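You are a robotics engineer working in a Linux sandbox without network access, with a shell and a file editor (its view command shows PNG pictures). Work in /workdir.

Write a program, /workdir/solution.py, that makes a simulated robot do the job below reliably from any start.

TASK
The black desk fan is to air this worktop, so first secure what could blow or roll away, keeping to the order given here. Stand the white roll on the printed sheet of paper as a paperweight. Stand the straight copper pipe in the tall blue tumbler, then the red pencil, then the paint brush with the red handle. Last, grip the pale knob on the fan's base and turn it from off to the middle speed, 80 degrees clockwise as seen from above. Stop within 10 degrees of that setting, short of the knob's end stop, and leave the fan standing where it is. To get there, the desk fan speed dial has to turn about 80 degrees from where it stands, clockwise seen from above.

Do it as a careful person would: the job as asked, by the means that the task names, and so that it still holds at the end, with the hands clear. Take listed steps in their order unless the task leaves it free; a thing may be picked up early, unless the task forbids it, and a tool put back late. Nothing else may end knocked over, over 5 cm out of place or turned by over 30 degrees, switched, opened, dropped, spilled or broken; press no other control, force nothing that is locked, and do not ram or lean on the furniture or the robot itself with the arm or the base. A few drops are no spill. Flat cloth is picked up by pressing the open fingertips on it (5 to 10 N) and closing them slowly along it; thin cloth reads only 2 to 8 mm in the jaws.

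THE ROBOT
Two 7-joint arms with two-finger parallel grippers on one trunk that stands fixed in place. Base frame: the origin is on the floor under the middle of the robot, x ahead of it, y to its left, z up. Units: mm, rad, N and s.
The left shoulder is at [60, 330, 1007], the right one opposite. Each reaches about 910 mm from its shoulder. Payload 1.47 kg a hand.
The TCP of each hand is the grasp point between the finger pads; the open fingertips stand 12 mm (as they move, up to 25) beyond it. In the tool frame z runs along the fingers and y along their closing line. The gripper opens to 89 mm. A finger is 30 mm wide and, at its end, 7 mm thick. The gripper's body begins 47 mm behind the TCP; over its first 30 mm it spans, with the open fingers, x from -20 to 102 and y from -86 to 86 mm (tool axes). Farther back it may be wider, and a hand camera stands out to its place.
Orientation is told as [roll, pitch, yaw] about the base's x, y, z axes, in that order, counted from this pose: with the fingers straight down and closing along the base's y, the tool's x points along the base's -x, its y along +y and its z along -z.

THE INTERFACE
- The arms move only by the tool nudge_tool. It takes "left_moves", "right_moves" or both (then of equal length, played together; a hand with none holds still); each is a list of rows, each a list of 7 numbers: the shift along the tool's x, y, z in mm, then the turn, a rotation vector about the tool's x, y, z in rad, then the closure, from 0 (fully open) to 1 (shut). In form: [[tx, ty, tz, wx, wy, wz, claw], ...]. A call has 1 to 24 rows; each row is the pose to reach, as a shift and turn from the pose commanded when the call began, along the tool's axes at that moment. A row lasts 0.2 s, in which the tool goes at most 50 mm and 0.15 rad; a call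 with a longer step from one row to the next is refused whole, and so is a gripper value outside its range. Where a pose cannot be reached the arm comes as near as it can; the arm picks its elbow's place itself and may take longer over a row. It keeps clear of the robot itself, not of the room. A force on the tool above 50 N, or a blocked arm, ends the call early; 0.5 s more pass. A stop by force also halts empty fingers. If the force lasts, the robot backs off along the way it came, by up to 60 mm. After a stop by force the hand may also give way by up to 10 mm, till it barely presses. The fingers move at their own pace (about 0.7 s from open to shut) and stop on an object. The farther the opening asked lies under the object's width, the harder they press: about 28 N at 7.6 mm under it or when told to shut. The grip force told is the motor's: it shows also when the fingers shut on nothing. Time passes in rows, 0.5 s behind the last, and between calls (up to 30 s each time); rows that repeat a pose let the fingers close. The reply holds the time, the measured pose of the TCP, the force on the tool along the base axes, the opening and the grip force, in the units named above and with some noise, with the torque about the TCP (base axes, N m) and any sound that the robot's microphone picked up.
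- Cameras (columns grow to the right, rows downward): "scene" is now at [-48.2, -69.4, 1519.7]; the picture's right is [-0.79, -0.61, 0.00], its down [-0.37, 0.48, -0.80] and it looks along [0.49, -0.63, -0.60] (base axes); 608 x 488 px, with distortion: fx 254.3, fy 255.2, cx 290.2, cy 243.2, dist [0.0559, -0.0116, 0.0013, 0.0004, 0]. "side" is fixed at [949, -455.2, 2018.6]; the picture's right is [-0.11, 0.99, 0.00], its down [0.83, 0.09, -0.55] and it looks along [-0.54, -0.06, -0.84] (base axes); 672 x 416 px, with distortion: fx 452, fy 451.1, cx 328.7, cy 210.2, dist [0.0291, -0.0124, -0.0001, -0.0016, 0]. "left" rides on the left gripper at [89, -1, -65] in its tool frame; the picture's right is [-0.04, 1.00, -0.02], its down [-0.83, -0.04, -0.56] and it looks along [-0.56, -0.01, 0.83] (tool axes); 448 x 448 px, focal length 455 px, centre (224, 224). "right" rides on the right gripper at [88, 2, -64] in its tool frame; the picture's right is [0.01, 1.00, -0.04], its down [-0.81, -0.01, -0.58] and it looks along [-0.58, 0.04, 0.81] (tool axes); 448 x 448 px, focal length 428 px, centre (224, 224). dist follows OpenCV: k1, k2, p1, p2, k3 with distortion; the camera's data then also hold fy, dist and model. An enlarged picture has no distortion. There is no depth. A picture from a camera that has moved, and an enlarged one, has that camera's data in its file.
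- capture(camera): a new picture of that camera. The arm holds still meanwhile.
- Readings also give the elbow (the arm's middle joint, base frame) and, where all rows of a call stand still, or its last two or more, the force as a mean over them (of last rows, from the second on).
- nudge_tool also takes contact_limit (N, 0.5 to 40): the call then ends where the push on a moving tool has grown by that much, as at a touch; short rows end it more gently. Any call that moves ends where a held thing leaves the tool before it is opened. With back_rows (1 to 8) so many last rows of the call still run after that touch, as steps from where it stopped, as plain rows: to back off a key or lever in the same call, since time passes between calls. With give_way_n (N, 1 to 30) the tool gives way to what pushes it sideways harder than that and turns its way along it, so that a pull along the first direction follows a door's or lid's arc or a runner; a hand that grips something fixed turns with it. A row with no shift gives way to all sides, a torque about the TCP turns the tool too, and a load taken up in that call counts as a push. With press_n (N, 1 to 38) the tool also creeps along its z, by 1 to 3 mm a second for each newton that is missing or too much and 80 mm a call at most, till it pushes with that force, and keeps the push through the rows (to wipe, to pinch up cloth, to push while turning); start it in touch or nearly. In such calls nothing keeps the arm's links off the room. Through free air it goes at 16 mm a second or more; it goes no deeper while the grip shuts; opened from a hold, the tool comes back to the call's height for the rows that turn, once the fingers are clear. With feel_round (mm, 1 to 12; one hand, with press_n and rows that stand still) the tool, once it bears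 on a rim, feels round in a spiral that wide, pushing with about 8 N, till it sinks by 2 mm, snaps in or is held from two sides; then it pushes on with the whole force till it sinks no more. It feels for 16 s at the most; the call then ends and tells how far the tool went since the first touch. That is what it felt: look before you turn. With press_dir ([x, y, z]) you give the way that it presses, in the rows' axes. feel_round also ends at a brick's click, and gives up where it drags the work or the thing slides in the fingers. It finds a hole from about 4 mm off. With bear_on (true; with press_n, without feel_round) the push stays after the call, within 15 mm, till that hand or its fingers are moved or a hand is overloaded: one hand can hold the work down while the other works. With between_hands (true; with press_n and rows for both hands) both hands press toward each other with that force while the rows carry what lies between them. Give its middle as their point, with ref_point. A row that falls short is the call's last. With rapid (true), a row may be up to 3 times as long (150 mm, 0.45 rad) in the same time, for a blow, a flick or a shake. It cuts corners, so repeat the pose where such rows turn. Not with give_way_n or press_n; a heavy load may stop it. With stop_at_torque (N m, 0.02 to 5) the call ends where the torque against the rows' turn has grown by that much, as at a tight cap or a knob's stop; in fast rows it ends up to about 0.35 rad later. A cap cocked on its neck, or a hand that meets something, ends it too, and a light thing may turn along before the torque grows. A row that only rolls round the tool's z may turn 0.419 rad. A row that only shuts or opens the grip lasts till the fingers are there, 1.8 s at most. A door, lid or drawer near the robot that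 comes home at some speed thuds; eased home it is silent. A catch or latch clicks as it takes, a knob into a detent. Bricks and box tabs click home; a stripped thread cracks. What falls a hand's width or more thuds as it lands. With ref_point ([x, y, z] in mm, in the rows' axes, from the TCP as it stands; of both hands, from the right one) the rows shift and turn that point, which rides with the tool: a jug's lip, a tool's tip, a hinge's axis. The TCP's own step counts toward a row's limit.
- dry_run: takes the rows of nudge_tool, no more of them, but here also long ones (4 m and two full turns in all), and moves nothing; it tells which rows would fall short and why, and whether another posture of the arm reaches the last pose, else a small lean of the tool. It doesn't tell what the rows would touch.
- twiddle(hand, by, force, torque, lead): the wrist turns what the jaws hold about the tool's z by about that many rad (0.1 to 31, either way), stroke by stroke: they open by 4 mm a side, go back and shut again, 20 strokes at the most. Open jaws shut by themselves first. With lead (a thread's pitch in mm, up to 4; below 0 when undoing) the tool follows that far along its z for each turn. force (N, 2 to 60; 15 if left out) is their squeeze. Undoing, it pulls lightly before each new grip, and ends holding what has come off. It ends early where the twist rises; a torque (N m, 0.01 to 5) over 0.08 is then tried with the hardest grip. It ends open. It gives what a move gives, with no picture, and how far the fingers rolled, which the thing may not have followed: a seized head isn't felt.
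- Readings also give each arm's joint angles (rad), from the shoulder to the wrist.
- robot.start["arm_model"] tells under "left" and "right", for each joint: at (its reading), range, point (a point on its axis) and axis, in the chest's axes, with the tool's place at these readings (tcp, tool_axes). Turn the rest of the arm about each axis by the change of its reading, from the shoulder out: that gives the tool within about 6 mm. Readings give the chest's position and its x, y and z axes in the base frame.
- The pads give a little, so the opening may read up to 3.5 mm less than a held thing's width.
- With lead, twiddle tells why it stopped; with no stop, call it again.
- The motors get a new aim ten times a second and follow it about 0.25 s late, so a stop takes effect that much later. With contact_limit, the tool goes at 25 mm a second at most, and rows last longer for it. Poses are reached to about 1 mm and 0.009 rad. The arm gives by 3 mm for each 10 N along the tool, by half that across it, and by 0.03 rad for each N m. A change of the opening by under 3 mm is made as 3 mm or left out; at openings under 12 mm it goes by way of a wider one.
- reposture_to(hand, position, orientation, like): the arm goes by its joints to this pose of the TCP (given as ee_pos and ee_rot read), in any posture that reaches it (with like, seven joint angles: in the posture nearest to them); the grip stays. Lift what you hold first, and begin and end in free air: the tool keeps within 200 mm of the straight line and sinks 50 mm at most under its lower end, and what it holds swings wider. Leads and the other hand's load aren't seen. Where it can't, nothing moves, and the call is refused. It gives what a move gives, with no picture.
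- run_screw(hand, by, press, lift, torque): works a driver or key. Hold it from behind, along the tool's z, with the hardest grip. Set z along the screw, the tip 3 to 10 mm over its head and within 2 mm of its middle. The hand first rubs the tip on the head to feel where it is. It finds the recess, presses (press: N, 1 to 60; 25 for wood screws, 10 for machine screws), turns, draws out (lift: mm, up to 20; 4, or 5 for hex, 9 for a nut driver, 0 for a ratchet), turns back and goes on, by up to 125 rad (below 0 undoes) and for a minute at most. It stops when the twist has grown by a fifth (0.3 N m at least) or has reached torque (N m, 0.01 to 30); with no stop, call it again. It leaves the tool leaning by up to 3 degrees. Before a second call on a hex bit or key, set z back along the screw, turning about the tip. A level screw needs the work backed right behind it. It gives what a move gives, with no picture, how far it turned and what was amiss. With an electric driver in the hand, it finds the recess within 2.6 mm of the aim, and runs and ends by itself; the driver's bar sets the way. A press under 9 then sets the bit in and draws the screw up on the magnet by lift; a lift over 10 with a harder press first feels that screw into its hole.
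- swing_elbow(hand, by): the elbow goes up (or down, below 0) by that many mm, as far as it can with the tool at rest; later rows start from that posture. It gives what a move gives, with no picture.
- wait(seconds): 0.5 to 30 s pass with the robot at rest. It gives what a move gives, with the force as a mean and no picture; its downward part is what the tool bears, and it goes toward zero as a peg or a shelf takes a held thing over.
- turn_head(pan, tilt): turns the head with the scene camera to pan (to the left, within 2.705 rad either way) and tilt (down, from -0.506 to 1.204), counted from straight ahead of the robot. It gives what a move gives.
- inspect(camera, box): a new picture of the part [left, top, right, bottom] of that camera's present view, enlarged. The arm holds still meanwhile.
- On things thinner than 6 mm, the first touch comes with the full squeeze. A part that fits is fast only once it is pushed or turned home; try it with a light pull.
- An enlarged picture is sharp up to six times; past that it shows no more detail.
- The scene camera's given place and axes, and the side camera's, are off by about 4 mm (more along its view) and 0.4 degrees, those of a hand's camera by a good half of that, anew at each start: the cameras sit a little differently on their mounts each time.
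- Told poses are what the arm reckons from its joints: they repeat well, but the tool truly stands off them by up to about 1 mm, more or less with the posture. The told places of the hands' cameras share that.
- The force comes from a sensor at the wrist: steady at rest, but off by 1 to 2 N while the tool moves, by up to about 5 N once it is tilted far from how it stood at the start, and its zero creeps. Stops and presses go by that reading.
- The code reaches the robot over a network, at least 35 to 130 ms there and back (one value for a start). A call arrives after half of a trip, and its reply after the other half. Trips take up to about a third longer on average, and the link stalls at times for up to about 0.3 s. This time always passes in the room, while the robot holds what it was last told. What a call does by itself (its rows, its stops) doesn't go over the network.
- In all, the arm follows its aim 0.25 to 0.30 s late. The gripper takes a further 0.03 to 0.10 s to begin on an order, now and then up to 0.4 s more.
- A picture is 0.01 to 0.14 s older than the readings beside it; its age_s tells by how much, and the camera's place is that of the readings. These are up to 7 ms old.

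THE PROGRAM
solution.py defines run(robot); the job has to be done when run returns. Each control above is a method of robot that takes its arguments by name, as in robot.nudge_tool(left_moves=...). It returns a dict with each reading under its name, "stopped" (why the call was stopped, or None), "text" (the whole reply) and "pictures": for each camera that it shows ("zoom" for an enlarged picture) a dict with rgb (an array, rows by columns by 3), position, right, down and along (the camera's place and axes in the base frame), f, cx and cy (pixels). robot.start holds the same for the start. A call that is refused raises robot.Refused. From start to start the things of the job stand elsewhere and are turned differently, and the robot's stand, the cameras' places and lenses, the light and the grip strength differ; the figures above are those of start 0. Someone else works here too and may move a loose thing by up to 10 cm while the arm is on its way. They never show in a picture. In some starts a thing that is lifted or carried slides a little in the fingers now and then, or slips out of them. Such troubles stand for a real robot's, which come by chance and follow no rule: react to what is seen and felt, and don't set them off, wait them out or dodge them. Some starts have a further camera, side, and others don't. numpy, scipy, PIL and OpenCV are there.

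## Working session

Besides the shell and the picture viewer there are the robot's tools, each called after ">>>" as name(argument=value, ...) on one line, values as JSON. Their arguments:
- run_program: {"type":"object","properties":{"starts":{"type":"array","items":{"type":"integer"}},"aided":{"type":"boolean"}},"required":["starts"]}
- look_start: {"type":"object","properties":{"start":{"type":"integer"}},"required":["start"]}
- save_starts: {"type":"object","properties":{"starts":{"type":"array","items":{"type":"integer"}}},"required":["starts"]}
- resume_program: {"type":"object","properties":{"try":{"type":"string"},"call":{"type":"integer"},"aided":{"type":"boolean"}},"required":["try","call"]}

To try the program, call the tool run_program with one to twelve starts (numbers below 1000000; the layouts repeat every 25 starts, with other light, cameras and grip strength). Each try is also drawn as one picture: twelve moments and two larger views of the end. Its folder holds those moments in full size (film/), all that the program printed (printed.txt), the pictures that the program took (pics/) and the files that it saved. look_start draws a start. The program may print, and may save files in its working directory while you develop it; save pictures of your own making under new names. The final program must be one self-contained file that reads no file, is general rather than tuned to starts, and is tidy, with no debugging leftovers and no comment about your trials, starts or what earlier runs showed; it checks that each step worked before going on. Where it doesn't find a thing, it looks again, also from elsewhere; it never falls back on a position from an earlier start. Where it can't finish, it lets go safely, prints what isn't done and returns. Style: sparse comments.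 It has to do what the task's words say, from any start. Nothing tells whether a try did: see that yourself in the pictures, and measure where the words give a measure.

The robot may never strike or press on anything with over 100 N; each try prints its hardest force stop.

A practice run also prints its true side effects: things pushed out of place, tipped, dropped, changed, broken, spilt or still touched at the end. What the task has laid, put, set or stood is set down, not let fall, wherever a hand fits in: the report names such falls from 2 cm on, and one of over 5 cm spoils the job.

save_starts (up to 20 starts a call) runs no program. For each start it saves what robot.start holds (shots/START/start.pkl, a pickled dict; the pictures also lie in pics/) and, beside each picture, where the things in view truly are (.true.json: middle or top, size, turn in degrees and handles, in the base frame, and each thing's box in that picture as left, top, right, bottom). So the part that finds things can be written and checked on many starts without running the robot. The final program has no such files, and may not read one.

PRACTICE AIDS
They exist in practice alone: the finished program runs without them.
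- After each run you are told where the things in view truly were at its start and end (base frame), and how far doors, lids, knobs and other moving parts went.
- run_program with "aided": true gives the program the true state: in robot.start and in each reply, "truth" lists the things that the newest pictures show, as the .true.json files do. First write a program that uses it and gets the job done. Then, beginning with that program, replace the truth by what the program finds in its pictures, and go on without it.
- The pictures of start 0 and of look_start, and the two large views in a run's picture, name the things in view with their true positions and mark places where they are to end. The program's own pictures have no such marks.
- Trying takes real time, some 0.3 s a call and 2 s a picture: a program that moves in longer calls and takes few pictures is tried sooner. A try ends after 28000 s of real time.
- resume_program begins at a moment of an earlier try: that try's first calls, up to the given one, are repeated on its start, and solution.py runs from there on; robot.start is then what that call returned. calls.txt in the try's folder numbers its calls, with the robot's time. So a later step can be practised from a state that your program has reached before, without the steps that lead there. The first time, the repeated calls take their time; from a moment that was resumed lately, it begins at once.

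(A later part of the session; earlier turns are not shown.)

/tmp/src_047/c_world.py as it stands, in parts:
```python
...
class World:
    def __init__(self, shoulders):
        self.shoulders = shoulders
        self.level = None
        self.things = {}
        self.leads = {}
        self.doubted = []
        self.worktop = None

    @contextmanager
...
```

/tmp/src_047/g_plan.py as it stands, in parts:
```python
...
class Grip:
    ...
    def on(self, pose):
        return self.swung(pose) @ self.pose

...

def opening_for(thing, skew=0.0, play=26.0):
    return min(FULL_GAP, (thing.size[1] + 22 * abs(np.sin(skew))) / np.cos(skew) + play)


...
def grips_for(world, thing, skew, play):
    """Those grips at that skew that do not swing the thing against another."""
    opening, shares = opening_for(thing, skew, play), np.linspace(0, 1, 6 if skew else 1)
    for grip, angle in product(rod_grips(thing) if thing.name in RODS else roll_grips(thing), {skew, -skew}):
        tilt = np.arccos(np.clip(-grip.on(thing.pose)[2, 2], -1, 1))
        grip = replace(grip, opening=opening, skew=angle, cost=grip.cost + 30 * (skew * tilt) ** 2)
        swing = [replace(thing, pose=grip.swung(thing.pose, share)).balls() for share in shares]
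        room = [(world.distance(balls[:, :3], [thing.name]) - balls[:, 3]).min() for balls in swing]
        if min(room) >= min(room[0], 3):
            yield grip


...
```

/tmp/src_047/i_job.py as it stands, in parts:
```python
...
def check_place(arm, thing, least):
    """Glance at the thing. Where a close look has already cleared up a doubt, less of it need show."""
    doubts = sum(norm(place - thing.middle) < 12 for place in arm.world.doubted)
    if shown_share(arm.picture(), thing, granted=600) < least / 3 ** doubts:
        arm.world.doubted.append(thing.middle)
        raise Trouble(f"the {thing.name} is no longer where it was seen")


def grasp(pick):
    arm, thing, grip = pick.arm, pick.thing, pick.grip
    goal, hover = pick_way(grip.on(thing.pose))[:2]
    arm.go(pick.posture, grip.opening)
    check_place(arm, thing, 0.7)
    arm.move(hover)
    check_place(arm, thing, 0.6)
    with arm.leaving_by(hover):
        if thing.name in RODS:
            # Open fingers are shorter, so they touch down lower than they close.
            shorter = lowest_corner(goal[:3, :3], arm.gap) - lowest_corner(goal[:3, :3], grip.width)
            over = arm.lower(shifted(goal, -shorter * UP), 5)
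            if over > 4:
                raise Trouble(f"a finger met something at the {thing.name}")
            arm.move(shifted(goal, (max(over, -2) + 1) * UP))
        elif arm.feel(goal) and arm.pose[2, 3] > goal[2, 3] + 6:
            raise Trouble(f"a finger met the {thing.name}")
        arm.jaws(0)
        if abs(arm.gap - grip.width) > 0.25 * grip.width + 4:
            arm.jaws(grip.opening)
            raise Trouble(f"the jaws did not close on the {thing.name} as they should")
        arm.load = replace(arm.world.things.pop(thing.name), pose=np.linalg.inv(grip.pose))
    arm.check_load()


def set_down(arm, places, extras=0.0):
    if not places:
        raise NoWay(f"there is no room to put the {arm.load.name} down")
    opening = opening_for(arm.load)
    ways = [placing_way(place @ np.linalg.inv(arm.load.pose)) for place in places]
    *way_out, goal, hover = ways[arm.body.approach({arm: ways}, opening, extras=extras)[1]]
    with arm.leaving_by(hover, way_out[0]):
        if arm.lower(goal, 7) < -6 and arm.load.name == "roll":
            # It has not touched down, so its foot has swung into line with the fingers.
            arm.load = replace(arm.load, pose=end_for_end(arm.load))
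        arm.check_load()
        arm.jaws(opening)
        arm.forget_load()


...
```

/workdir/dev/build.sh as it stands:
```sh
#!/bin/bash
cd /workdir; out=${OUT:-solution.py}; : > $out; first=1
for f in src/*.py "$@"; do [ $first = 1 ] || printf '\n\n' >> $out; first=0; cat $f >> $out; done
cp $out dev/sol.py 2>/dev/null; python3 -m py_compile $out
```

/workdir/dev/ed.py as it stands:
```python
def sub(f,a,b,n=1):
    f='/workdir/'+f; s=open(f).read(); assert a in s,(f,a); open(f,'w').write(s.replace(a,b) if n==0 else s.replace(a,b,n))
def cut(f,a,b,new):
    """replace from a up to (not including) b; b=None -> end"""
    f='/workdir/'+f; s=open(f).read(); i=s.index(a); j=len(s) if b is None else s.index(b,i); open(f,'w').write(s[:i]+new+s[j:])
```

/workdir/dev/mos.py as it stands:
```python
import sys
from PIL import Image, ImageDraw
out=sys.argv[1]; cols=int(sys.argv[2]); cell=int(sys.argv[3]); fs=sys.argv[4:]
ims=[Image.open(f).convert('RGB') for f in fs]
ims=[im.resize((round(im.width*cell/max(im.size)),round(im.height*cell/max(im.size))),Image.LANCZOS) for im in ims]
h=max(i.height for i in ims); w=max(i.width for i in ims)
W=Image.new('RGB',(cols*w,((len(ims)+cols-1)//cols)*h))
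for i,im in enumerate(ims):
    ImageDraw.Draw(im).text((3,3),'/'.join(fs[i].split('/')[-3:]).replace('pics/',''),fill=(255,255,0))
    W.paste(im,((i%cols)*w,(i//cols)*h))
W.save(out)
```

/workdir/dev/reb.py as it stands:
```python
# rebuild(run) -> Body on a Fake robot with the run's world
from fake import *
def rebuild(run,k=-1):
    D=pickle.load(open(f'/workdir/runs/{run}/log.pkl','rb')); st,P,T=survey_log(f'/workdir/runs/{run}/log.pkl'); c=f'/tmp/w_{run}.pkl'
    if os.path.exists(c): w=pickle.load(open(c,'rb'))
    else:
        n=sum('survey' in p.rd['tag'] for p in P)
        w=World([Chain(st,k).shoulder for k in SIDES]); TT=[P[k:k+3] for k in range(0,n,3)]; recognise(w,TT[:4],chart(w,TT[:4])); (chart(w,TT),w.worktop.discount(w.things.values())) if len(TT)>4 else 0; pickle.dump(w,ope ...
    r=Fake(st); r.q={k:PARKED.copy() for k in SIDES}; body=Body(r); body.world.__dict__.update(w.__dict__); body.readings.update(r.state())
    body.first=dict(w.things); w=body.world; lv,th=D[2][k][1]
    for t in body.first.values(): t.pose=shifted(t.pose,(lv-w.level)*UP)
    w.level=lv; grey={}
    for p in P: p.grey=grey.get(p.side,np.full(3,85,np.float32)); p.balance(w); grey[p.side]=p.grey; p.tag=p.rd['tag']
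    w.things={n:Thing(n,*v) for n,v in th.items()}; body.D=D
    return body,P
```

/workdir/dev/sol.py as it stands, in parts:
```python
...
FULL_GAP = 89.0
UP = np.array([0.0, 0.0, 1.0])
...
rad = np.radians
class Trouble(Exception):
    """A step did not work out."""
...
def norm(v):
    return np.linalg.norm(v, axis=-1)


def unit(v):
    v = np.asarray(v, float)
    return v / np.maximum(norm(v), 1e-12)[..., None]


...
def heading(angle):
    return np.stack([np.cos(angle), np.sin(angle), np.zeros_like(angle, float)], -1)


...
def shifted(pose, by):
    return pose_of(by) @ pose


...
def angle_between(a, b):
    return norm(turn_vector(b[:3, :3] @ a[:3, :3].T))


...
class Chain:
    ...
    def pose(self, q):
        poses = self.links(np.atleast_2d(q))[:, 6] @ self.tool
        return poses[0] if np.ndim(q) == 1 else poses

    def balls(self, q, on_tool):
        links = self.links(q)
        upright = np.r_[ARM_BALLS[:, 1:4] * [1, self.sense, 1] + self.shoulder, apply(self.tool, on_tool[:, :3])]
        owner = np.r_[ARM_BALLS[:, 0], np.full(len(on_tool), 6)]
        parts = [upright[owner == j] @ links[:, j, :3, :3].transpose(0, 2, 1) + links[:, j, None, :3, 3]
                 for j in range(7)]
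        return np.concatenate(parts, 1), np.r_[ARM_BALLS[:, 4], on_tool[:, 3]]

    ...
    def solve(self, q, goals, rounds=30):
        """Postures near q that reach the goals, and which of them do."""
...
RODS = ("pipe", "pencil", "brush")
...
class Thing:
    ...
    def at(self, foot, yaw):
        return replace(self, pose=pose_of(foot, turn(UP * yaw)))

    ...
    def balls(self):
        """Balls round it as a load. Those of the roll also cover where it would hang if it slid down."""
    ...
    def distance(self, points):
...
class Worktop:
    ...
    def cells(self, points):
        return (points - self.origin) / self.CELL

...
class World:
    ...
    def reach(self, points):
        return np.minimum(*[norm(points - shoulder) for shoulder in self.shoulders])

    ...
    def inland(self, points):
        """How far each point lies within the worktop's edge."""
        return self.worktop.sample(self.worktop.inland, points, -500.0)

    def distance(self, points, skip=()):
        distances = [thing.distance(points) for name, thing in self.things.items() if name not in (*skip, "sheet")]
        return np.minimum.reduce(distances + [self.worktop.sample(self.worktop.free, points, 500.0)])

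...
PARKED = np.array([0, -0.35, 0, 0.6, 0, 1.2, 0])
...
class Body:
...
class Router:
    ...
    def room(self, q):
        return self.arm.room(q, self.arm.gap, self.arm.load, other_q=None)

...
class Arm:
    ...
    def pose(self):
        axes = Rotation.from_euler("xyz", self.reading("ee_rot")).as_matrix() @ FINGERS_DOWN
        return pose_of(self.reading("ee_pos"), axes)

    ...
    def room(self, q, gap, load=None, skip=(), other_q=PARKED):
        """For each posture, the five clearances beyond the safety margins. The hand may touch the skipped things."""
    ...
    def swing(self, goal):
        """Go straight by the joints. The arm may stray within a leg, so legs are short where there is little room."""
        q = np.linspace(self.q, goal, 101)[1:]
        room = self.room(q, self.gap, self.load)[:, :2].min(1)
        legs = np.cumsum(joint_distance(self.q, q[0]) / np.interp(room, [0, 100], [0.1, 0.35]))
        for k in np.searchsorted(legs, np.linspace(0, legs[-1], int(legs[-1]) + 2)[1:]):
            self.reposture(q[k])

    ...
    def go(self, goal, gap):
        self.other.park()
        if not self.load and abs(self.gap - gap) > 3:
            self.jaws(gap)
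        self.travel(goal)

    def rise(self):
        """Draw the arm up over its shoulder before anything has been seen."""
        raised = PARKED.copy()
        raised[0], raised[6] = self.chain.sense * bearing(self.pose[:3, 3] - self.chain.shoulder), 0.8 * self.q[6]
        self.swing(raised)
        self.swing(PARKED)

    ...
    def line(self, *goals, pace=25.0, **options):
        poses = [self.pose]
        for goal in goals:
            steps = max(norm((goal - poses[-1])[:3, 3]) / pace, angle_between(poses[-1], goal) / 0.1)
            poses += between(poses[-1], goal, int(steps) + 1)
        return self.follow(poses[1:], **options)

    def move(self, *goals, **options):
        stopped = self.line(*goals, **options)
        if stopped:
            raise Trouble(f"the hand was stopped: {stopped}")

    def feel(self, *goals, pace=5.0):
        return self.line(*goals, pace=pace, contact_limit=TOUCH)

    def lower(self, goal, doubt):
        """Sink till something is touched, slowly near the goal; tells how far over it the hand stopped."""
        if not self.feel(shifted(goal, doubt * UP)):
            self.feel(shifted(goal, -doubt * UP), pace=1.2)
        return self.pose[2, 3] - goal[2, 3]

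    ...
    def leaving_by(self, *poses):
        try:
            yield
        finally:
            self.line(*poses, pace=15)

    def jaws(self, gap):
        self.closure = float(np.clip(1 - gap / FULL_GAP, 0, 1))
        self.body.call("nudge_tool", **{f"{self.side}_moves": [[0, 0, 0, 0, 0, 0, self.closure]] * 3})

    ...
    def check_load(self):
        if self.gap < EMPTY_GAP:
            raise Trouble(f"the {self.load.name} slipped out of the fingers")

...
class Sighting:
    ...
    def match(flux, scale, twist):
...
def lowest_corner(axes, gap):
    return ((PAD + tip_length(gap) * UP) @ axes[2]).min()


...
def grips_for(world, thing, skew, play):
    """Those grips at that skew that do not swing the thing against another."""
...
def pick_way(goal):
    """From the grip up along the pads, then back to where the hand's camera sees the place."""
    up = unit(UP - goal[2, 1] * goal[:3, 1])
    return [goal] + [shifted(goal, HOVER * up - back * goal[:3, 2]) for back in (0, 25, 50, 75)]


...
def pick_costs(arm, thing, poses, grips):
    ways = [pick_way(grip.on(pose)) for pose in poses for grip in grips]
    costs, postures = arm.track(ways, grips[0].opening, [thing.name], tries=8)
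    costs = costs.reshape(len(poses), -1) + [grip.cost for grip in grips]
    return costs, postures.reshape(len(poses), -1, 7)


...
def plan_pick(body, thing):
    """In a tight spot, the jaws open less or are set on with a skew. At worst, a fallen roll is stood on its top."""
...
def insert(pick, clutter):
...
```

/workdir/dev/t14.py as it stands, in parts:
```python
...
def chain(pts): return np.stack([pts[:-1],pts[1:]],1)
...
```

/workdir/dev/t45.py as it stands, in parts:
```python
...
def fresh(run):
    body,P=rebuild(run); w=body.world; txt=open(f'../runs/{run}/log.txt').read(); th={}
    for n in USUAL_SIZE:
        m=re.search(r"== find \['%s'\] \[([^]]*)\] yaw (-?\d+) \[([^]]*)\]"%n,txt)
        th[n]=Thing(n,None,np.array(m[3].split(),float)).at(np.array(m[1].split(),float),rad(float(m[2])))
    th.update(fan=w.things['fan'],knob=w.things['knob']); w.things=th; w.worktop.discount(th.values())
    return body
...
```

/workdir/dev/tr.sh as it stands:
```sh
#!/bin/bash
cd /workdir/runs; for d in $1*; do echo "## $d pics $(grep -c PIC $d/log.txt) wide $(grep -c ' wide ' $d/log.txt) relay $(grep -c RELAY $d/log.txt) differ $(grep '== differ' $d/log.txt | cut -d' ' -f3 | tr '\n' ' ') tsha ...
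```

View /tmp/m.png

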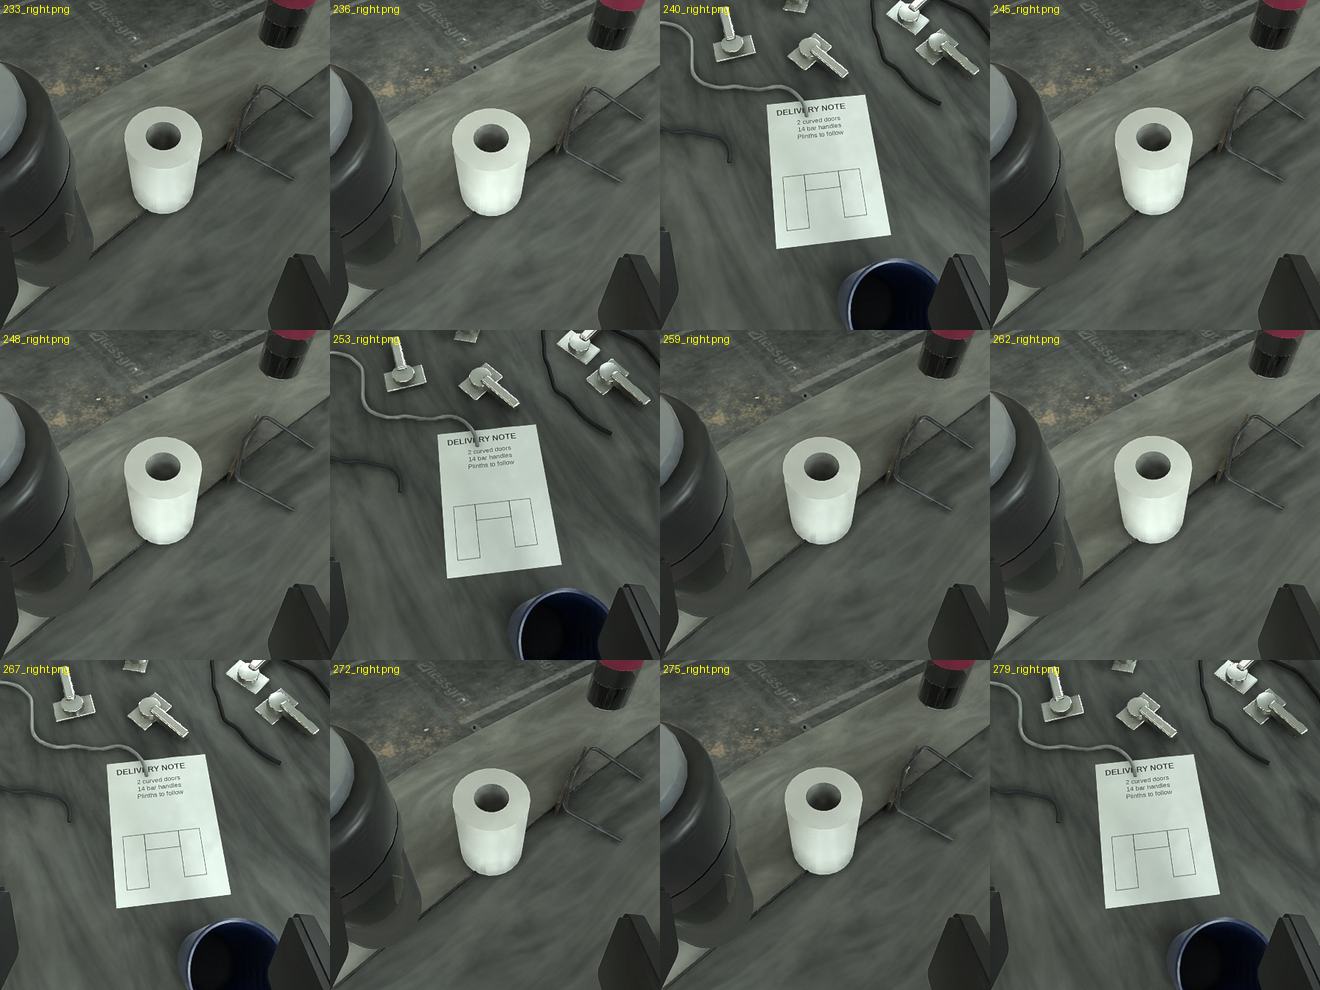

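>>> run_program(starts=[513,519])

```text
start 513: the program ran to its end; ended at 746 s after 503 calls; force stops 0; side effects: none; picture: runs/048_start513/film.png
truly, at the start (base frame, mm): masking film roll middle [753.0, -810.0, 906.0], turned 93.0 degrees; delivery note middle [387.0, -833.0, 858.0], its own corners [[491.0, -769.0, 858.0], [362.0, -714.0, 858.0], [284.0, -897.0, 858.0], [413.0, -951.0, 858.0]], 100% lying open; copper pipe offcut middle [703.0, -666.0, 865.0], turned 88.0 degrees; tall tumbler middle [427.0, -666.0, 943.0], turned 36.0 degrees; carpenters pencil middle [616.0, -629.0, 861.0], turned -55.0 degrees; paint brush middle [638.0, -901.0, 866.0], turned -99.0 degrees; desk fan speed dial middle [76.0, -578.0, 903.0], turned to 0.0 degrees (shut 0.0, open 120.0); desk fan vanes middle [86.0, -603.0, 1108.0], turned to 0.0 degrees (shut 0.0, open 180.0); desk fan middle [101.0, -640.0, 1046.0], turned -159.0 degrees
truly, at the end (base frame, mm): masking film roll middle [388.0, -834.0, 906.0], turned 3.0 degrees; delivery note middle [387.0, -833.0, 858.0], its own corners [[490.0, -769.0, 858.0], [362.0, -714.0, 858.0], [284.0, -897.0, 858.0], [413.0, -952.0, 858.0]], 100% lying open; copper pipe offcut middle [418.0, -672.0, 918.0], turned 102.0 degrees; tall tumbler middle [427.0, -666.0, 943.0], turned 36.0 degrees; carpenters pencil middle [426.0, -687.0, 920.0], turned 6.0 degrees; paint brush middle [436.0, -659.0, 966.0], turned -138.0 degrees; desk fan speed dial middle [76.0, -579.0, 903.0], turned to 82.9 degrees (shut 0.0, open 120.0)
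truly, parts that move: desk fan speed dial turns from 0 (shut) to 120 (open) degrees: 0 at the start, 0 to 82.9 on the way, 82.9 at the end; desk fan vanes turns from 0 (shut) to 180 (open) degrees: 0 at the start, 0 to 245731 on the way, 245731 at the end; outer curved door turns from 0 (shut) to 80 (open) degrees: 0 at the start, 0 to 0 on the way, 0 at the end; shallow glass cupboard door turns from 0 (shut) to 100 (open) degrees: 18.1 at the start, 18.1 to 18.1 on the way, 18.1 at the end; shallow china cupboard door turns from 0 (shut) to 100 (open) degrees: 0 at the start, 0 to 0 on the way, 0 at the end

start 519: the program ran to its end; ended at 721 s after 466 calls; force stops 0; side effects: none; picture: runs/048_start519/film.png
truly, at the start (base frame, mm): masking film roll middle [819.0, 206.0, 900.0], turned 80.0 degrees; delivery note middle [789.0, -135.0, 854.0], its own corners [[718.0, -36.0, 854.0], [672.0, -169.0, 854.0], [860.0, -235.0, 854.0], [907.0, -102.0, 854.0]], 100% lying open; copper pipe offcut middle [578.0, 63.0, 860.0], turned 153.0 degrees; tall tumbler middle [621.0, -22.0, 939.0], turned -86.0 degrees; carpenters pencil middle [459.0, -76.0, 857.0], turned -95.0 degrees; paint brush middle [779.0, 105.0, 861.0], turned -12.0 degrees; desk fan speed dial middle [548.0, -467.0, 898.0], turned to 0.0 degrees (shut 0.0, open 120.0); desk fan vanes middle [571.0, -452.0, 1105.0], turned to 0.0 degrees (shut 0.0, open 180.0); drink shaker lid middle [636.0, 250.0, 1037.0], turned 153.0 degrees
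truly, at the end (base frame, mm): masking film roll middle [787.0, -134.0, 901.0], turned 80.0 degrees; delivery note middle [789.0, -135.0, 854.0], its own corners [[719.0, -36.0, 854.0], [672.0, -168.0, 854.0], [860.0, -235.0, 854.0], [907.0, -102.0, 854.0]], 100% lying open; copper pipe offcut middle [617.0, -44.0, 914.0], turned -179.0 degrees; tall tumbler middle [621.0, -22.0, 939.0], turned -86.0 degrees; carpenters pencil middle [636.0, -33.0, 916.0], turned 60.0 degrees; paint brush middle [618.0, -17.0, 962.0], turned -42.0 degrees; desk fan speed dial middle [548.0, -467.0, 898.0], turned to 82.2 degrees (shut 0.0, open 120.0)
truly, parts that move: desk fan speed dial turns from 0 (shut) to 120 (open) degrees: 0 at the start, 0 to 82.2 on the way, 82.2 at the end; desk fan vanes turns from 0 (shut) to 180 (open) degrees: 0 at the start, 0 to 62650.3 on the way, 62650.3 at the end; shallow glass cupboard door turns from 0 (shut) to 100 (open) degrees: 0 at the start, 0 to 0 on the way, 0 at the end
```

```bash
cd /workdir && dev/tr.sh 048 | cut -c1-220; grep -h "== find\|== plan_pick\|TROUBLE" runs/048_start513/log.txt | head -20 | cut -c1-200; echo; grep -h "brush" runs/048_start519/log.txt | grep "==" | cut -c1-200 | tail; grep "plan_pick" runs/048_start519/log.txt
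```

```text
## 048_start513 pics 54 wide 1 relay 1 differ 0.92 0.35 0.87  tshare 1.0 1.0 0.98 
80:   NOWAY the arm took another posture than planned
89:   NOWAY the arm took another posture than planned
## 048_start519 pics 51 wide 0 relay 2 differ 0.68 0.67 0.66  tshare 1.0 1.0 1.0 
== find ['sheet'] [ 387.5 -834.   857.5] yaw 67 [200.6 141.3   0.5]  cpu2
== find ['roll'] [ 753.1 -809.9  857.5] yaw 0 [71.3 71.3 95.9]  cpu1
== plan_pick [] right tilt 40 u along 0 72 skew 0.0 open 89 cost 3.1  cpu3
== find ['roll'] [ 388.1 -834.8  857.5] yaw 0 [70.9 70.9 95.4]  cpu4
== find ['sheet'] [ 387.4 -833.5  857.5] yaw 67 [199.9 141.    0.5]  cpu3
== find ['tumbler'] [ 426.4 -665.7  857.5] yaw 0 [ 70.1  70.1 172.8]  cpu1
== find ['pipe'] [ 703.2 -666.4  857.5] yaw -93 [114.6  12.4  14. ]  cpu1
== plan_pick [] right tilt 60 u along -44 0 skew 0.0 open 38 cost 4.1  cpu2
== find ['tumbler'] [ 427.6 -666.5  857.5] yaw 0 [ 70.1  70.1 172.8]  cpu1
== find ['tumbler'] [ 427.6 -666.3  857.5] yaw 0 [ 70.   70.  172.4]  cpu1
== find ['pencil'] [ 611.6 -622.8  857.5] yaw 125 [122.7  12.4   7. ]  cpu1
== plan_pick [] right tilt 45 u along 47 0 skew 0.0 open 38 cost 3.5  cpu2
== find ['tumbler'] [ 427.8 -666.3  857.5] yaw 0 [ 70.   70.  172.5]  cpu1
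== find ['tumbler'] [ 427.8 -666.4  857.5] yaw 0 [ 70.1  70.1 172.7]  cpu1
== find ['brush'] [ 637.6 -900.5  857.5] yaw 81 [212.4  48.9  17. ]  cpu1
== plan_pick [] right tilt 45 u along 25 0 skew 0.0 open 75 cost 6.6 RELAY cpu4
== find ['brush'] [ 623.4 -653.2  857.5] yaw 80 [214.3  49.2  17. ]  cpu1
== plan_pick [] right tilt 15 d along -64 0 skew 0.0 open 75 cost 2.3  cpu3
== find ['tumbler'] [ 426.3 -665.8  857.5] yaw 0 [ 70.1  70.1 172.9]  cpu1
== find ['knob'] [  73.8 -579.4  891.5] yaw 110 [30.  30.  24.3]  cpu2

== survey [] 852.5 roll [818.7 203.7 852.5] yaw 0 [70.5 70.5 95.2]  | sheet [ 788.9 -137.4  852.5] yaw 161 [203.9 144.8   0.5]  | tumbler [620.5 -22.6 852.5] yaw 0 [ 71.7  71.7 174.5]  | pipe [579.4  
== find ['brush'] [779.4 106.2 854.6] yaw 168 [213.4  49.2  17. ]  cpu1
== share brush 1.0
== share brush 1.0
== find ['brush'] [531.6 -93.2 854.6] yaw 118 [213.9  48.7  17. ]  cpu1
== share brush 1.0
== share brush 1.0
== plan_pick [] left tilt 40 u along 0 69 skew 0.0 open 89 cost 4.6 RELAY cpu4
== plan_pick [] right tilt 20 u along 0 70 skew 0.0 open 89 cost 0.8  cpu3
== plan_pick [] left tilt 30 u along 43 0 skew 0.0 open 37 cost 4.0  cpu3
== plan_pick [] left tilt 45 u along -47 0 skew 0.0 open 38 cost 3.5  cpu3
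== plan_pick [] left tilt 45 u along 26 0 skew 0.3 open 73 cost 8.3 RELAY cpu19
== plan_pick [] right tilt 0 d along -64 0 skew 0.0 open 75 cost 1.8  cpu4
```

```bash
cd /workdir && cd runs/047_start513 && python3 ../../dev/mos.py /tmp/m.png 4 330 pics/144_right.png pics/165_right.png pics/174_right.png pics/180_right.png pics/182_right.png pics/191_right.png pics/194_right.png pics/198_right.png; sed -n '150,185p' calls.txt | tr '\n' ';'
```

```text
150 207.7 s reposture_to;151 209.0 s reposture_to;152 209.1 s capture;153 210.7 s nudge_tool;154 210.8 s capture;155 212.0 s reposture_to;156 212.9 s reposture_to;157 213.9 s reposture_to;158 215.3 s reposture_to;159 216.5 s reposture_to;160 217.7 s reposture_to;161 218.9 s reposture_to;162 219.0 s capture;163 221.4 s reposture_to;164 222.7 s reposture_to;165 222.8 s capture;166 224.7 s reposture_to;167 226.2 s reposture_to;168 228.2 s reposture_to;169 228.2 s capture;170 249.0 s reposture_to;171 249.0 s capture;172 250.9 s reposture_to;173 252.3 s reposture_to;174 253.8 s reposture_to;175 253.8 s capture;176 255.8 s reposture_to;177 257.1 s reposture_to;178 258.3 s reposture_to;179 259.5 s reposture_to;180 259.5 s capture;181 282.0 s reposture_to;182 282.1 s capture;183 284.0 s reposture_to;184 285.5 s reposture_to;185 286.9 s reposture_to;
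```

View /tmp/m.png

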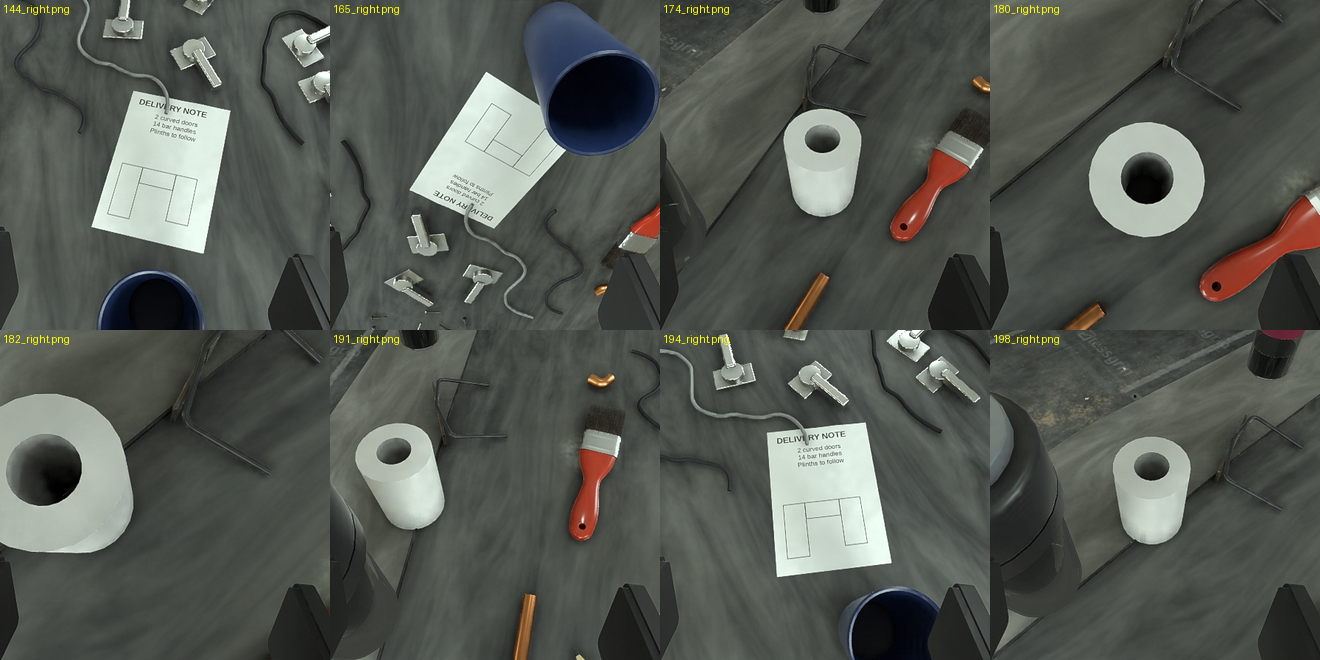

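```bash
cd /workdir/dev && cat > t70.py <<'EOF'
from t45 import *
def desc(p): return f"{p.arm.side} tilt {np.degrees(np.arccos(-p.grip.pose[2,2])):.0f} {'u' if p.grip.pose[2,0]>0 else 'd'} along {p.grip.point[0]:.0f} {p.grip.point[2]:.0f} skew {np.degrees(p.grip.skew):.0f} open {p.grip.opening:.0f} cost {p.cost:.1f} {'RELAY' if p.relay is not None else ''}"
if __name__=='__main__':
  body=fresh('048_start519'); w=body.world
  w.things['roll']=w.things['roll'].at(w.things['sheet'].foot,0.); del w.things['pipe'],w.things['pencil']
  w.things['brush']=w.things['brush'].at([722,163,w.level],rad(165))
  for skew,play in ((0, 26), (0, 13), (18, 14), (35, 16), (50, 18)):
    grips=list(grips_for(w,w.things['brush'],rad(skew),play))
    ok=[]
    for arm in body.arms:
        c=pick_costs(arm,w.things['brush'],[w.things['brush'].pose],grips)[0][0]
        ok+=[(arm.side[0],round(g.point[0]),round(np.degrees(np.arccos(-g.pose[2,2]))),round(np.degrees(g.skew)),round(x,1)) for g,x in zip(grips,c) if np.isfinite(x)]
    print(skew,play,len(grips),ok)
  for body.wariness in (1,.5,.25):
    try: print(body.wariness,desc(plan_pick(body,w.things['brush'])))
    except Trouble as e: print(e)
EOF
time python3 t70.py; cat t37.py
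```

```text
0 26 90 []
0 13 90 []
18 14 90 []
35 16 90 []
50 18 72 [('l', -64, 30, 50, np.float64(8.5)), ('l', -64, 30, 50, np.float64(8.3))]
1 left tilt 30 u along -64 0 skew 50 open 89 cost 13.0 RELAY
0.5 left tilt 30 u along -64 0 skew 50 open 89 cost 12.4 RELAY
0.25 left tilt 15 u along -64 0 skew 35 open 89 cost 5.7 
from reb import *
import sys
np.set_printoptions(precision=1,suppress=True,linewidth=200)
body,P=rebuild(sys.argv[1],int(sys.argv[2]) if len(sys.argv)>2 else 0); w=body.world
for n,t in w.things.items(): print(n,t.name,t.foot,round(np.degrees(t.yaw)),t.size)
print('first fan',body.first['fan'].foot,np.degrees(body.first['fan'].yaw),body.first['fan'].size)
wt=w.worktop
img=np.zeros((*wt.heights.shape,3),np.uint8); img[wt.seen]=70; img[wt.littered&wt.seen]=(70,110,70); h=wt.heights>0; img[h]=np.c_[np.clip(wt.heights[h]*0.6+80,0,255),np.zeros((h.sum(),2))]
for n,t in w.things.items(): img[t.distance(wt.points*[1,1,0]+(w.level+(0.2 if n=='sheet' else 5))*UP)<3]=(0,120,255) if n!='sheet' else (200,200,200)
for s in w.shoulders:
    c=np.round(wt.cells(s)).astype(int)
    if 0<=c[0]<img.shape[0] and 0<=c[1]<img.shape[1]: img[c[0],c[1]]=(255,255,0)
from PIL import Image
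Image.fromarray(img[::-1,::-1]).resize((img.shape[1]*4,img.shape[0]*4),0).save('/tmp/map.png')
real	1m27.628s
user	1m27.302s
sys	0m3.158s
```

```bash
cd /workdir/dev && cat > t71.py <<'EOF'
from t70 import *
def topmap(w,out='/tmp/map.png',box=((350,1000),(-300,500))):
    X,Y=np.meshgrid(np.arange(box[0][1],box[0][0],-1.),np.arange(box[1][1],box[1][0],-1.),indexing='ij'); pts=np.dstack([X,Y,X*0+w.level]); wt=w.worktop
    c=np.round(wt.cells(pts)).astype(int); ok=(c[...,0]<wt.heights.shape[0])&(c[...,1]<wt.heights.shape[1]); c=np.where(ok[...,None],c,0); g=lambda a:a[c[...,0],c[...,1]]
    img=np.zeros((*X.shape,3),np.uint8); img[g(wt.seen)]=70; img[g(wt.littered&wt.seen)]=(70,110,70); h=g(wt.heights)>0; img[h]=np.c_[np.clip(g(wt.heights)[h]*0.6+80,0,255),np.zeros((h.sum(),2))]
    for n,t in w.things.items(): img[t.distance(pts+(0.2 if n=='sheet' else 5)*UP)<1]=(0,120,255) if n!='sheet' else (200,200,200)
    img[X%100==0]=30; img[Y%100==0]=30
    from PIL import Image
    Image.fromarray(img).save(out)
def w519():
  body=fresh('048_start519'); w=body.world
  w.things['roll']=w.things['roll'].at(w.things['sheet'].foot,0.); del w.things['pipe'],w.things['pencil']
  w.things['brush']=w.things['brush'].at([722,163,w.level],rad(165)); return body,w
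if __name__=='__main__':
  body,w=w519(); topmap(w); print(w.shoulders)
EOF
python3 t71.py
```

```text
[array([  60. ,  330. , 1006.9]), array([  60. , -330. , 1006.9])]
```

View /tmp/map.png

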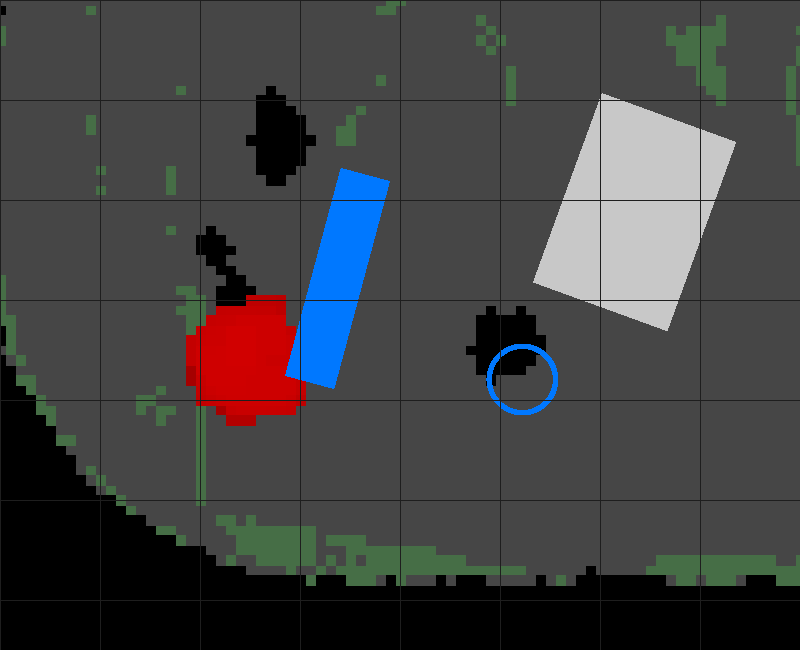

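```bash
cd /workdir && cat dev/ed.py dev/par.sh && python3 - <<'EOF'
import sys; sys.path.insert(0,'dev')
from ed import *
sub('src/g_plan.py','''def opening_for(thing, skew=0.0, play=26.0):
    return min(FULL_GAP, (thing.size[1] + 22 * abs(np.sin(skew))) / np.cos(skew) + play)
''','''def span(width, skew):
    return (width + 22 * abs(np.sin(skew))) / np.cos(skew)


def opening_for(thing, skew=0.0, play=26.0):
    return min(FULL_GAP, span(thing.size[1], skew) + play)
''')
sub('src/g_plan.py','''    """Those grips at that skew that do not swing the thing against another."""
''','''    """Those grips at that skew that fit the jaws, have not failed twice and do not swing the thing against another."""
''')
sub('src/g_plan.py','''        tilt = np.arccos(np.clip(-grip.on(thing.pose)[2, 2], -1, 1))
        grip = replace(grip, opening=opening, skew=angle, cost=grip.cost + 30 * (skew * tilt) ** 2)
''','''        grip = replace(grip, opening=opening, skew=angle)
        tool = grip.on(thing.pose)
        failures = sum(norm((tool - pose)[:3, 3]) < 20 and angle_between(tool, pose) < 0.3 for pose in world.foiled)
        grip.cost += 4 * failures + 30 * (skew * np.arccos(np.clip(-tool[2, 2], -1, 1))) ** 2
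''')
sub('src/g_plan.py','''        if min(room) >= min(room[0], 3):
''','''        if span(grip.width, skew) < FULL_GAP - 4 and failures < 2 and min(room) >= min(room[0], 3):
''')
sub('src/c_world.py','''        self.doubted = []
''','''        self.doubted = []
        self.foiled = []
''')
EOF
grep -n "skew" src/*.py | head -30; ls runs | grep -E "^03[6-9]|^048" | tr '\n' ' '
```

```text
def sub(f,a,b,n=1):
    f='/workdir/'+f; s=open(f).read(); assert a in s,(f,a); open(f,'w').write(s.replace(a,b) if n==0 else s.replace(a,b,n))
def cut(f,a,b,new):
    """replace from a up to (not including) b; b=None -> end"""
    f='/workdir/'+f; s=open(f).read(); i=s.index(a); j=len(s) if b is None else s.index(b,i); open(f,'w').write(s[:i]+new+s[j:])
#!/bin/bash
# par.sh script args... : split args over two processes
export OMP_NUM_THREADS=1 OPENBLAS_NUM_THREADS=1; s=$1; shift; n=$((($#+1)/2))
python3 $s "${@:1:$n}" > /tmp/a.txt 2>&1 & python3 $s "${@:$((n+1))}" > /tmp/b.txt 2>&1; wait; cat /tmp/a.txt /tmp/b.txt | sed 's/np.float64//g'
src/g_plan.py:17:    """The tool's pose and the gripped point in the thing's frame. Jaws set on with a skew swing it into line."""
src/g_plan.py:23:    skew: float = 0.0
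src/g_plan.py:26:        return turned_about(pose, apply(pose, self.point), UP * self.skew * share)
src/g_plan.py:54:def span(width, skew):
src/g_plan.py:55:    return (width + 22 * abs(np.sin(skew))) / np.cos(skew)
src/g_plan.py:58:def opening_for(thing, skew=0.0, play=26.0):
src/g_plan.py:59:    return min(FULL_GAP, span(thing.size[1], skew) + play)
src/g_plan.py:102:def grips_for(world, thing, skew, play):
src/g_plan.py:103:    """Those grips at that skew that fit the jaws, have not failed twice and do not swing the thing against another."""
src/g_plan.py:104:    opening, shares = opening_for(thing, skew, play), np.linspace(0, 1, 6 if skew else 1)
src/g_plan.py:105:    for grip, angle in product(rod_grips(thing) if thing.name in RODS else roll_grips(thing), {skew, -skew}):
src/g_plan.py:106:        grip = replace(grip, opening=opening, skew=angle)
src/g_plan.py:109:        grip.cost += 4 * failures + 30 * (skew * np.arccos(np.clip(-tool[2, 2], -1, 1))) ** 2
src/g_plan.py:112:        if span(grip.width, skew) < FULL_GAP - 4 and failures < 2 and min(room) >= min(room[0], 3):
src/g_plan.py:219:    square = [replace(grip, skew=0.0, opening=opening_for(thing)) for grip in grips]
src/g_plan.py:240:    """In a tight spot, the jaws open less or are set on with a skew. At worst, a fallen roll is stood on its top."""
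src/g_plan.py:242:    for same, (skew, play) in product(either_way, ((0, 26), (0, 13), (18, 14), (35, 16), (50, 18))):
src/g_plan.py:243:        grips = list(grips_for(body.world, same, rad(skew), play))
036_start412 036_start413 036_start414 036_start415 036_start416 036_start417 036_start418 036_start419 036_start420 036_start421 036_start422 036_start423 037_start422 037_start424 037_start425 037_start426 037_start427 037_start428 037_start429 037_start430 037_start431 037_start432 037_start433 037_start438 038_start434 038_start435 038_start436 038_start437 038_start438 038_start439 038_start440 038_start441 038_start442 038_start443 038_start447 038_start463 039_start444 039_start445 039_start446 039_start448 039_start449 039_start450 039_start451 039_start452 039_start453 039_start454 039_start455 039_start456 048_start513 048_start519 
```

```bash
cd /workdir && python3 - <<'EOF'
import sys; sys.path.insert(0,'dev')
from ed import *
cut('src/i_job.py','def grasp(pick):','def set_down(','''def close_on(arm, thing, grip, goal):
    if thing.name in RODS:
        # Open fingers are shorter, so they touch down lower than they close.
        shorter = lowest_corner(goal[:3, :3], arm.gap) - lowest_corner(goal[:3, :3], grip.width)
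        over = arm.lower(shifted(goal, -shorter * UP), 5)
        if over > 4:
            raise Trouble(f"a finger met something at the {thing.name}")
        arm.move(shifted(goal, (max(over, -2) + 1) * UP))
    elif arm.feel(goal) and arm.pose[2, 3] > goal[2, 3] + 6:
        raise Trouble(f"a finger met the {thing.name}")
    arm.jaws(0)
    if abs(arm.gap - grip.width) > 0.25 * grip.width + 4:
        arm.jaws(grip.opening)
        raise Trouble(f"the jaws did not close on the {thing.name} as they should")


def grasp(pick):
    arm, thing, grip = pick.arm, pick.thing, pick.grip
    goal, hover = pick_way(grip.on(thing.pose))[:2]
    arm.go(pick.posture, grip.opening)
    check_place(arm, thing, 0.7)
    arm.move(hover)
    check_place(arm, thing, 0.6)
    with arm.leaving_by(hover):
        try:
            close_on(arm, thing, grip, goal)
        except Trouble:
            arm.world.foiled.append(goal)
            raise
        arm.load = replace(arm.world.things.pop(thing.name), pose=np.linalg.inv(grip.pose))
    arm.check_load()


''')
EOF
dev/build.sh dev/x_log.py; cd dev; cat > t72.py <<'EOF'
# moved-thing stress without reach restriction
from t70 import *
def cases2(body,rng,n):
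    w=body.world; base=dict(w.things); order=['roll',*RODS]
    def stage(name):
        th=dict(base)
        for o in order[:order.index(name)]:
            if o=='roll': th[o]=th[o].at(th['sheet'].foot,0.)
            else: del th[o]
        return th
    def free(t,skip):
        b=t.balls(); pts=b[:,:3]*[1,1,0]+(w.level+5)*UP
        return (w.distance(pts,skip)-b[:,3]).min()>-5 and w.inland(pts).min()>15 and (t.name=='tumbler' or norm((t.middle-w.things['tumbler'].foot)[:2])>45)
    for name in order:
        a0=rng.uniform(0,6.28)
        for k in range(n):
            w.things=stage(name); t=w.things[name]
            t=t.at(t.foot+rng.uniform(60,100)*heading(a0+k*6.28/n),t.yaw+rng.normal(0,.1))
            if free(t,[name]): w.things[name]=t; yield name
def pickable(body,thing):
    for body.wariness in (1,.25,0):
      for skew,play in ((0, 26), (0, 13), (18, 14), (35, 16), (50, 18)):
        grips=list(grips_for(body.world,thing,rad(skew),play))
        for arm in body.arms:
            if grips and np.isfinite(pick_costs(arm,thing,[thing.pose],grips)[0]).any(): return body.wariness,skew
if __name__=='__main__':
  for run in sys.argv[1:]:
    body=fresh(run); w=body.world; out=[]; N=0; t0=time.time()
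    r0={n:round(float(w.reach(w.things[n].middle))) for n in ('roll',*RODS)}
    for name in cases2(body,np.random.default_rng(int(run[-3:])),8):
        N+=1; r=pickable(body,w.things[name])
        if r is None or r[0]<1: out.append(f'{name}/{r}/r{w.reach(w.things[name].middle):.0f}')
        if r is None: pickle.dump((run,name,'moved',dict(w.things)),open(f'/tmp/np2_{run[-3:]}_{N}.pkl','wb'))
    print(run,N,round(time.time()-t0),list(r0.values()),out,flush=True)
EOF
time ./par.sh t72.py 037_start425 037_start426 037_start427 037_start428 037_start429 037_start430 037_start431 037_start432 037_start433 038_start434 038_start435 038_start436 038_start437 038_start438 038_start439 038_start440 038_start441 038_start442 038_start443 039_start444 039_start445 039_start446 038_start447 039_start448 039_start449
```

```text
037_start425 25 9 [672, 515, 493, 768] []
037_start426 22 9 [696, 357, 348, 639] []
037_start427 26 9 [574, 443, 558, 636] []
037_start428 22 39 [777, 549, 528, 766] ['roll/(0.25, 18)/r834', 'roll/None/r768', 'roll/None/r718']
037_start429 22 19 [824, 613, 580, 847] ['roll/None/r904']
037_start430 24 36 [859, 585, 539, 806] ['roll/None/r952', 'roll/None/r927']
037_start431 22 24 [704, 424, 389, 660] ['roll/None/r707']
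037_start432 25 44 [879, 689, 546, 833] ['roll/None/r958', 'roll/None/r944', 'roll/None/r912']
037_start433 24 38 [881, 694, 690, 802] ['roll/None/r951', 'roll/None/r952', 'roll/None/r944', 'pencil/None/r779']
038_start434 22 29 [830, 611, 643, 780] ['roll/None/r896', 'roll/None/r891', 'brush/(0.25, 50)/r869']
038_start435 22 6 [647, 341, 263, 598] []
038_start436 23 6 [757, 460, 482, 761] []
038_start437 27 20 [794, 584, 475, 819] ['roll/None/r791']
038_start438 26 35 [848, 738, 640, 823] ['roll/None/r932', 'roll/None/r931', 'brush/(0.25, 18)/r889']
038_start439 21 5 [766, 628, 476, 803] []
038_start440 22 24 [763, 530, 413, 637] ['roll/(0.25, 0)/r824', 'roll/None/r818']
038_start441 21 7 [621, 335, 243, 597] []
038_start442 28 6 [691, 406, 510, 616] []
038_start443 25 11 [607, 483, 525, 663] []
039_start444 24 41 [777, 603, 500, 767] ['roll/(0.25, 0)/r869', 'roll/None/r711', 'brush/(0.25, 0)/r773', 'brush/None/r770']
039_start445 23 10 [685, 298, 354, 559] []
039_start446 24 8 [718, 325, 337, 524] []
038_start447 26 33 [846, 577, 454, 727] ['roll/None/r926', 'roll/None/r918']
039_start448 26 9 [783, 646, 498, 725] []
039_start449 23 8 [712, 593, 434, 694] []
real	5m27.454s
user	9m1.863s
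sys	0m7.183s
```

```bash
cd /workdir; python3 - <<'EOF'
import re,glob,numpy as np
n=0
for f in sorted(glob.glob('runs/*/log.txt')):
    r=f.split('/')[1]
    if int(r[:3]) in (21,22,41,42,43,44,45,46) or int(r[:3])<17 or 'start' not in r: continue
    n+=1; last={}; pend=None
    for l in open(f):
        m=re.match(r"== find \['(\w+)'\] \[([^]]*)\] yaw (-?\d+)",l)
        if m:
            p=np.array(m[2].split(),float)
            if pend==m[1] and m[1] in last:
                d=p-last[m[1]]; R=lambda p:min(np.hypot(p[0]-60,p[1]-s) for s in (330,-330))
                if np.hypot(*d[:2])>15: print(r,m[1],'d',d[:2].round(),'|d|',round(np.hypot(*d[:2])),'reach',round(R(last[m[1]])),'->',round(R(p)))
                pend=None
            last[m[1]]=p
        m=re.match(r"TROUBLE Trouble the (\w+) is no longer",l)
        if m: pend=m[1]
print(n)
EOF
```

```text
017_start313 roll d [-40. -84.] |d| 93 reach 844 -> 863
020_start317 roll d [-43. -49.] |d| 65 reach 691 -> 626
020_start321 roll d [-28.  59.] |d| 65 reach 717 -> 742
023_start326 roll d [18. 55.] |d| 58 reach 698 -> 747
023_start327 roll d [-56. -21.] |d| 60 reach 680 -> 623
023_start346 brush d [-70.  57.] |d| 91 reach 524 -> 505
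024_start407 roll d [-11.  72.] |d| 72 reach 562 -> 620
024_start409 roll d [72. 15.] |d| 73 reach 822 -> 886
034_start406 roll d [ 72. -63.] |d| 95 reach 702 -> 794
036_start415 roll d [ 25. -61.] |d| 66 reach 795 -> 838
037_start427 roll d [-38. -66.] |d| 76 reach 573 -> 499
039_start452 brush d [-67.  63.] |d| 91 reach 634 -> 632
039_start456 roll d [ 34. -53.] |d| 63 reach 702 -> 756
102
```

```bash
cd /workdir && cat > dev/x_reach.py <<'EOF'
def run(robot):
    body=Body(robot); out=[]
    for arm in body.arms: arm.rise()
    arm=body.arms[1]; sh=arm.chain.shoulder
    q=np.array([0,0.7,0,0.9,0,0.0,0])
    best=max(np.linspace(-0.6,0.6,61),key=lambda a:norm(arm.chain.pose(np.r_[q[:5],a,0])[:3,3]-sh)); q[5]=best
    arm.swing(q); out.append(f'{q} low {arm.chain.low}')
    d=unit(arm.pose[:3,3]-sh); p0=arm.pose; r0=norm(p0[:3,3]-sh)
    for r in (890,896,900,903,905,907,910):
        g=shifted(p0,d*(r-r0)); s=arm.feel(g)
        out.append(f'{r} got {norm(arm.pose[:3,3]-sh):.1f} err {np.round((arm.pose-g)[:3,3],1)} ang {angle_between(arm.pose,g):.3f} q {arm.q} {s} model {norm(arm.chain.pose(arm.q)[:3,3]-sh):.1f} ik {arm.chain.solve([q],g)[1]}')
    s=arm.line(p0,pace=15); out.append(f'back {np.round((arm.pose-p0)[:3,3],1)} {arm.q} {s}')
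    arm.swing(PARKED)
    open('log.txt','w').write('\n'.join(out))
EOF
dev/build.sh dev/x_reach.py; cat dev/x_drop.py
```

```text
# dev only: topple the roll on the way, then stop after the roll step
_set_down=set_down; DROPPED=[]
def set_down(arm,places,extras=0.0):
    if arm.load.name=='roll' and not DROPPED:
        DROPPED.append(1); w=arm.world; rng=np.random.default_rng(int(abs(arm.pose[0,3])*10))
        here=(arm.pose@arm.load.pose)[:3,3]*[1,1,0]+w.level*UP
        for k in range(60):
            foot=here+(w.things['sheet'].foot-here)*rng.uniform(0,.8)
            a=bearing(foot-arm.chain.shoulder)+np.pi/2+rng.uniform(-2,2); top=np.cross(heading(a),UP)
            poses=[turned_about(pose_of(foot+40*UP,turn(UP*y)),foot+40*UP,heading(a)*1.05)@np.linalg.inv(arm.load.pose) for y in np.arange(72)*np.pi/36]
            poses=[p for p in poses if abs(p[2,1])<.05]
            if w.distance(foot+50*top+70*UP)<80 and k<50: continue
            try: arm.body.approach({arm:[[p] for p in poses]},FULL_GAP); break
            except NoWay: pass
        arm.jaws(89); arm.line(shifted(arm.pose,60*UP))
        w.things['roll'],arm.load=arm.load.at(foot,0.),None
        raise Trouble(f'dropped on purpose at {foot} top {np.degrees(bearing(top)):.0f}')
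    return _set_down(arm,places,extras)
Job.stand_in_tumbler=lambda self,name: None
Job.set_knob=lambda self: None
```

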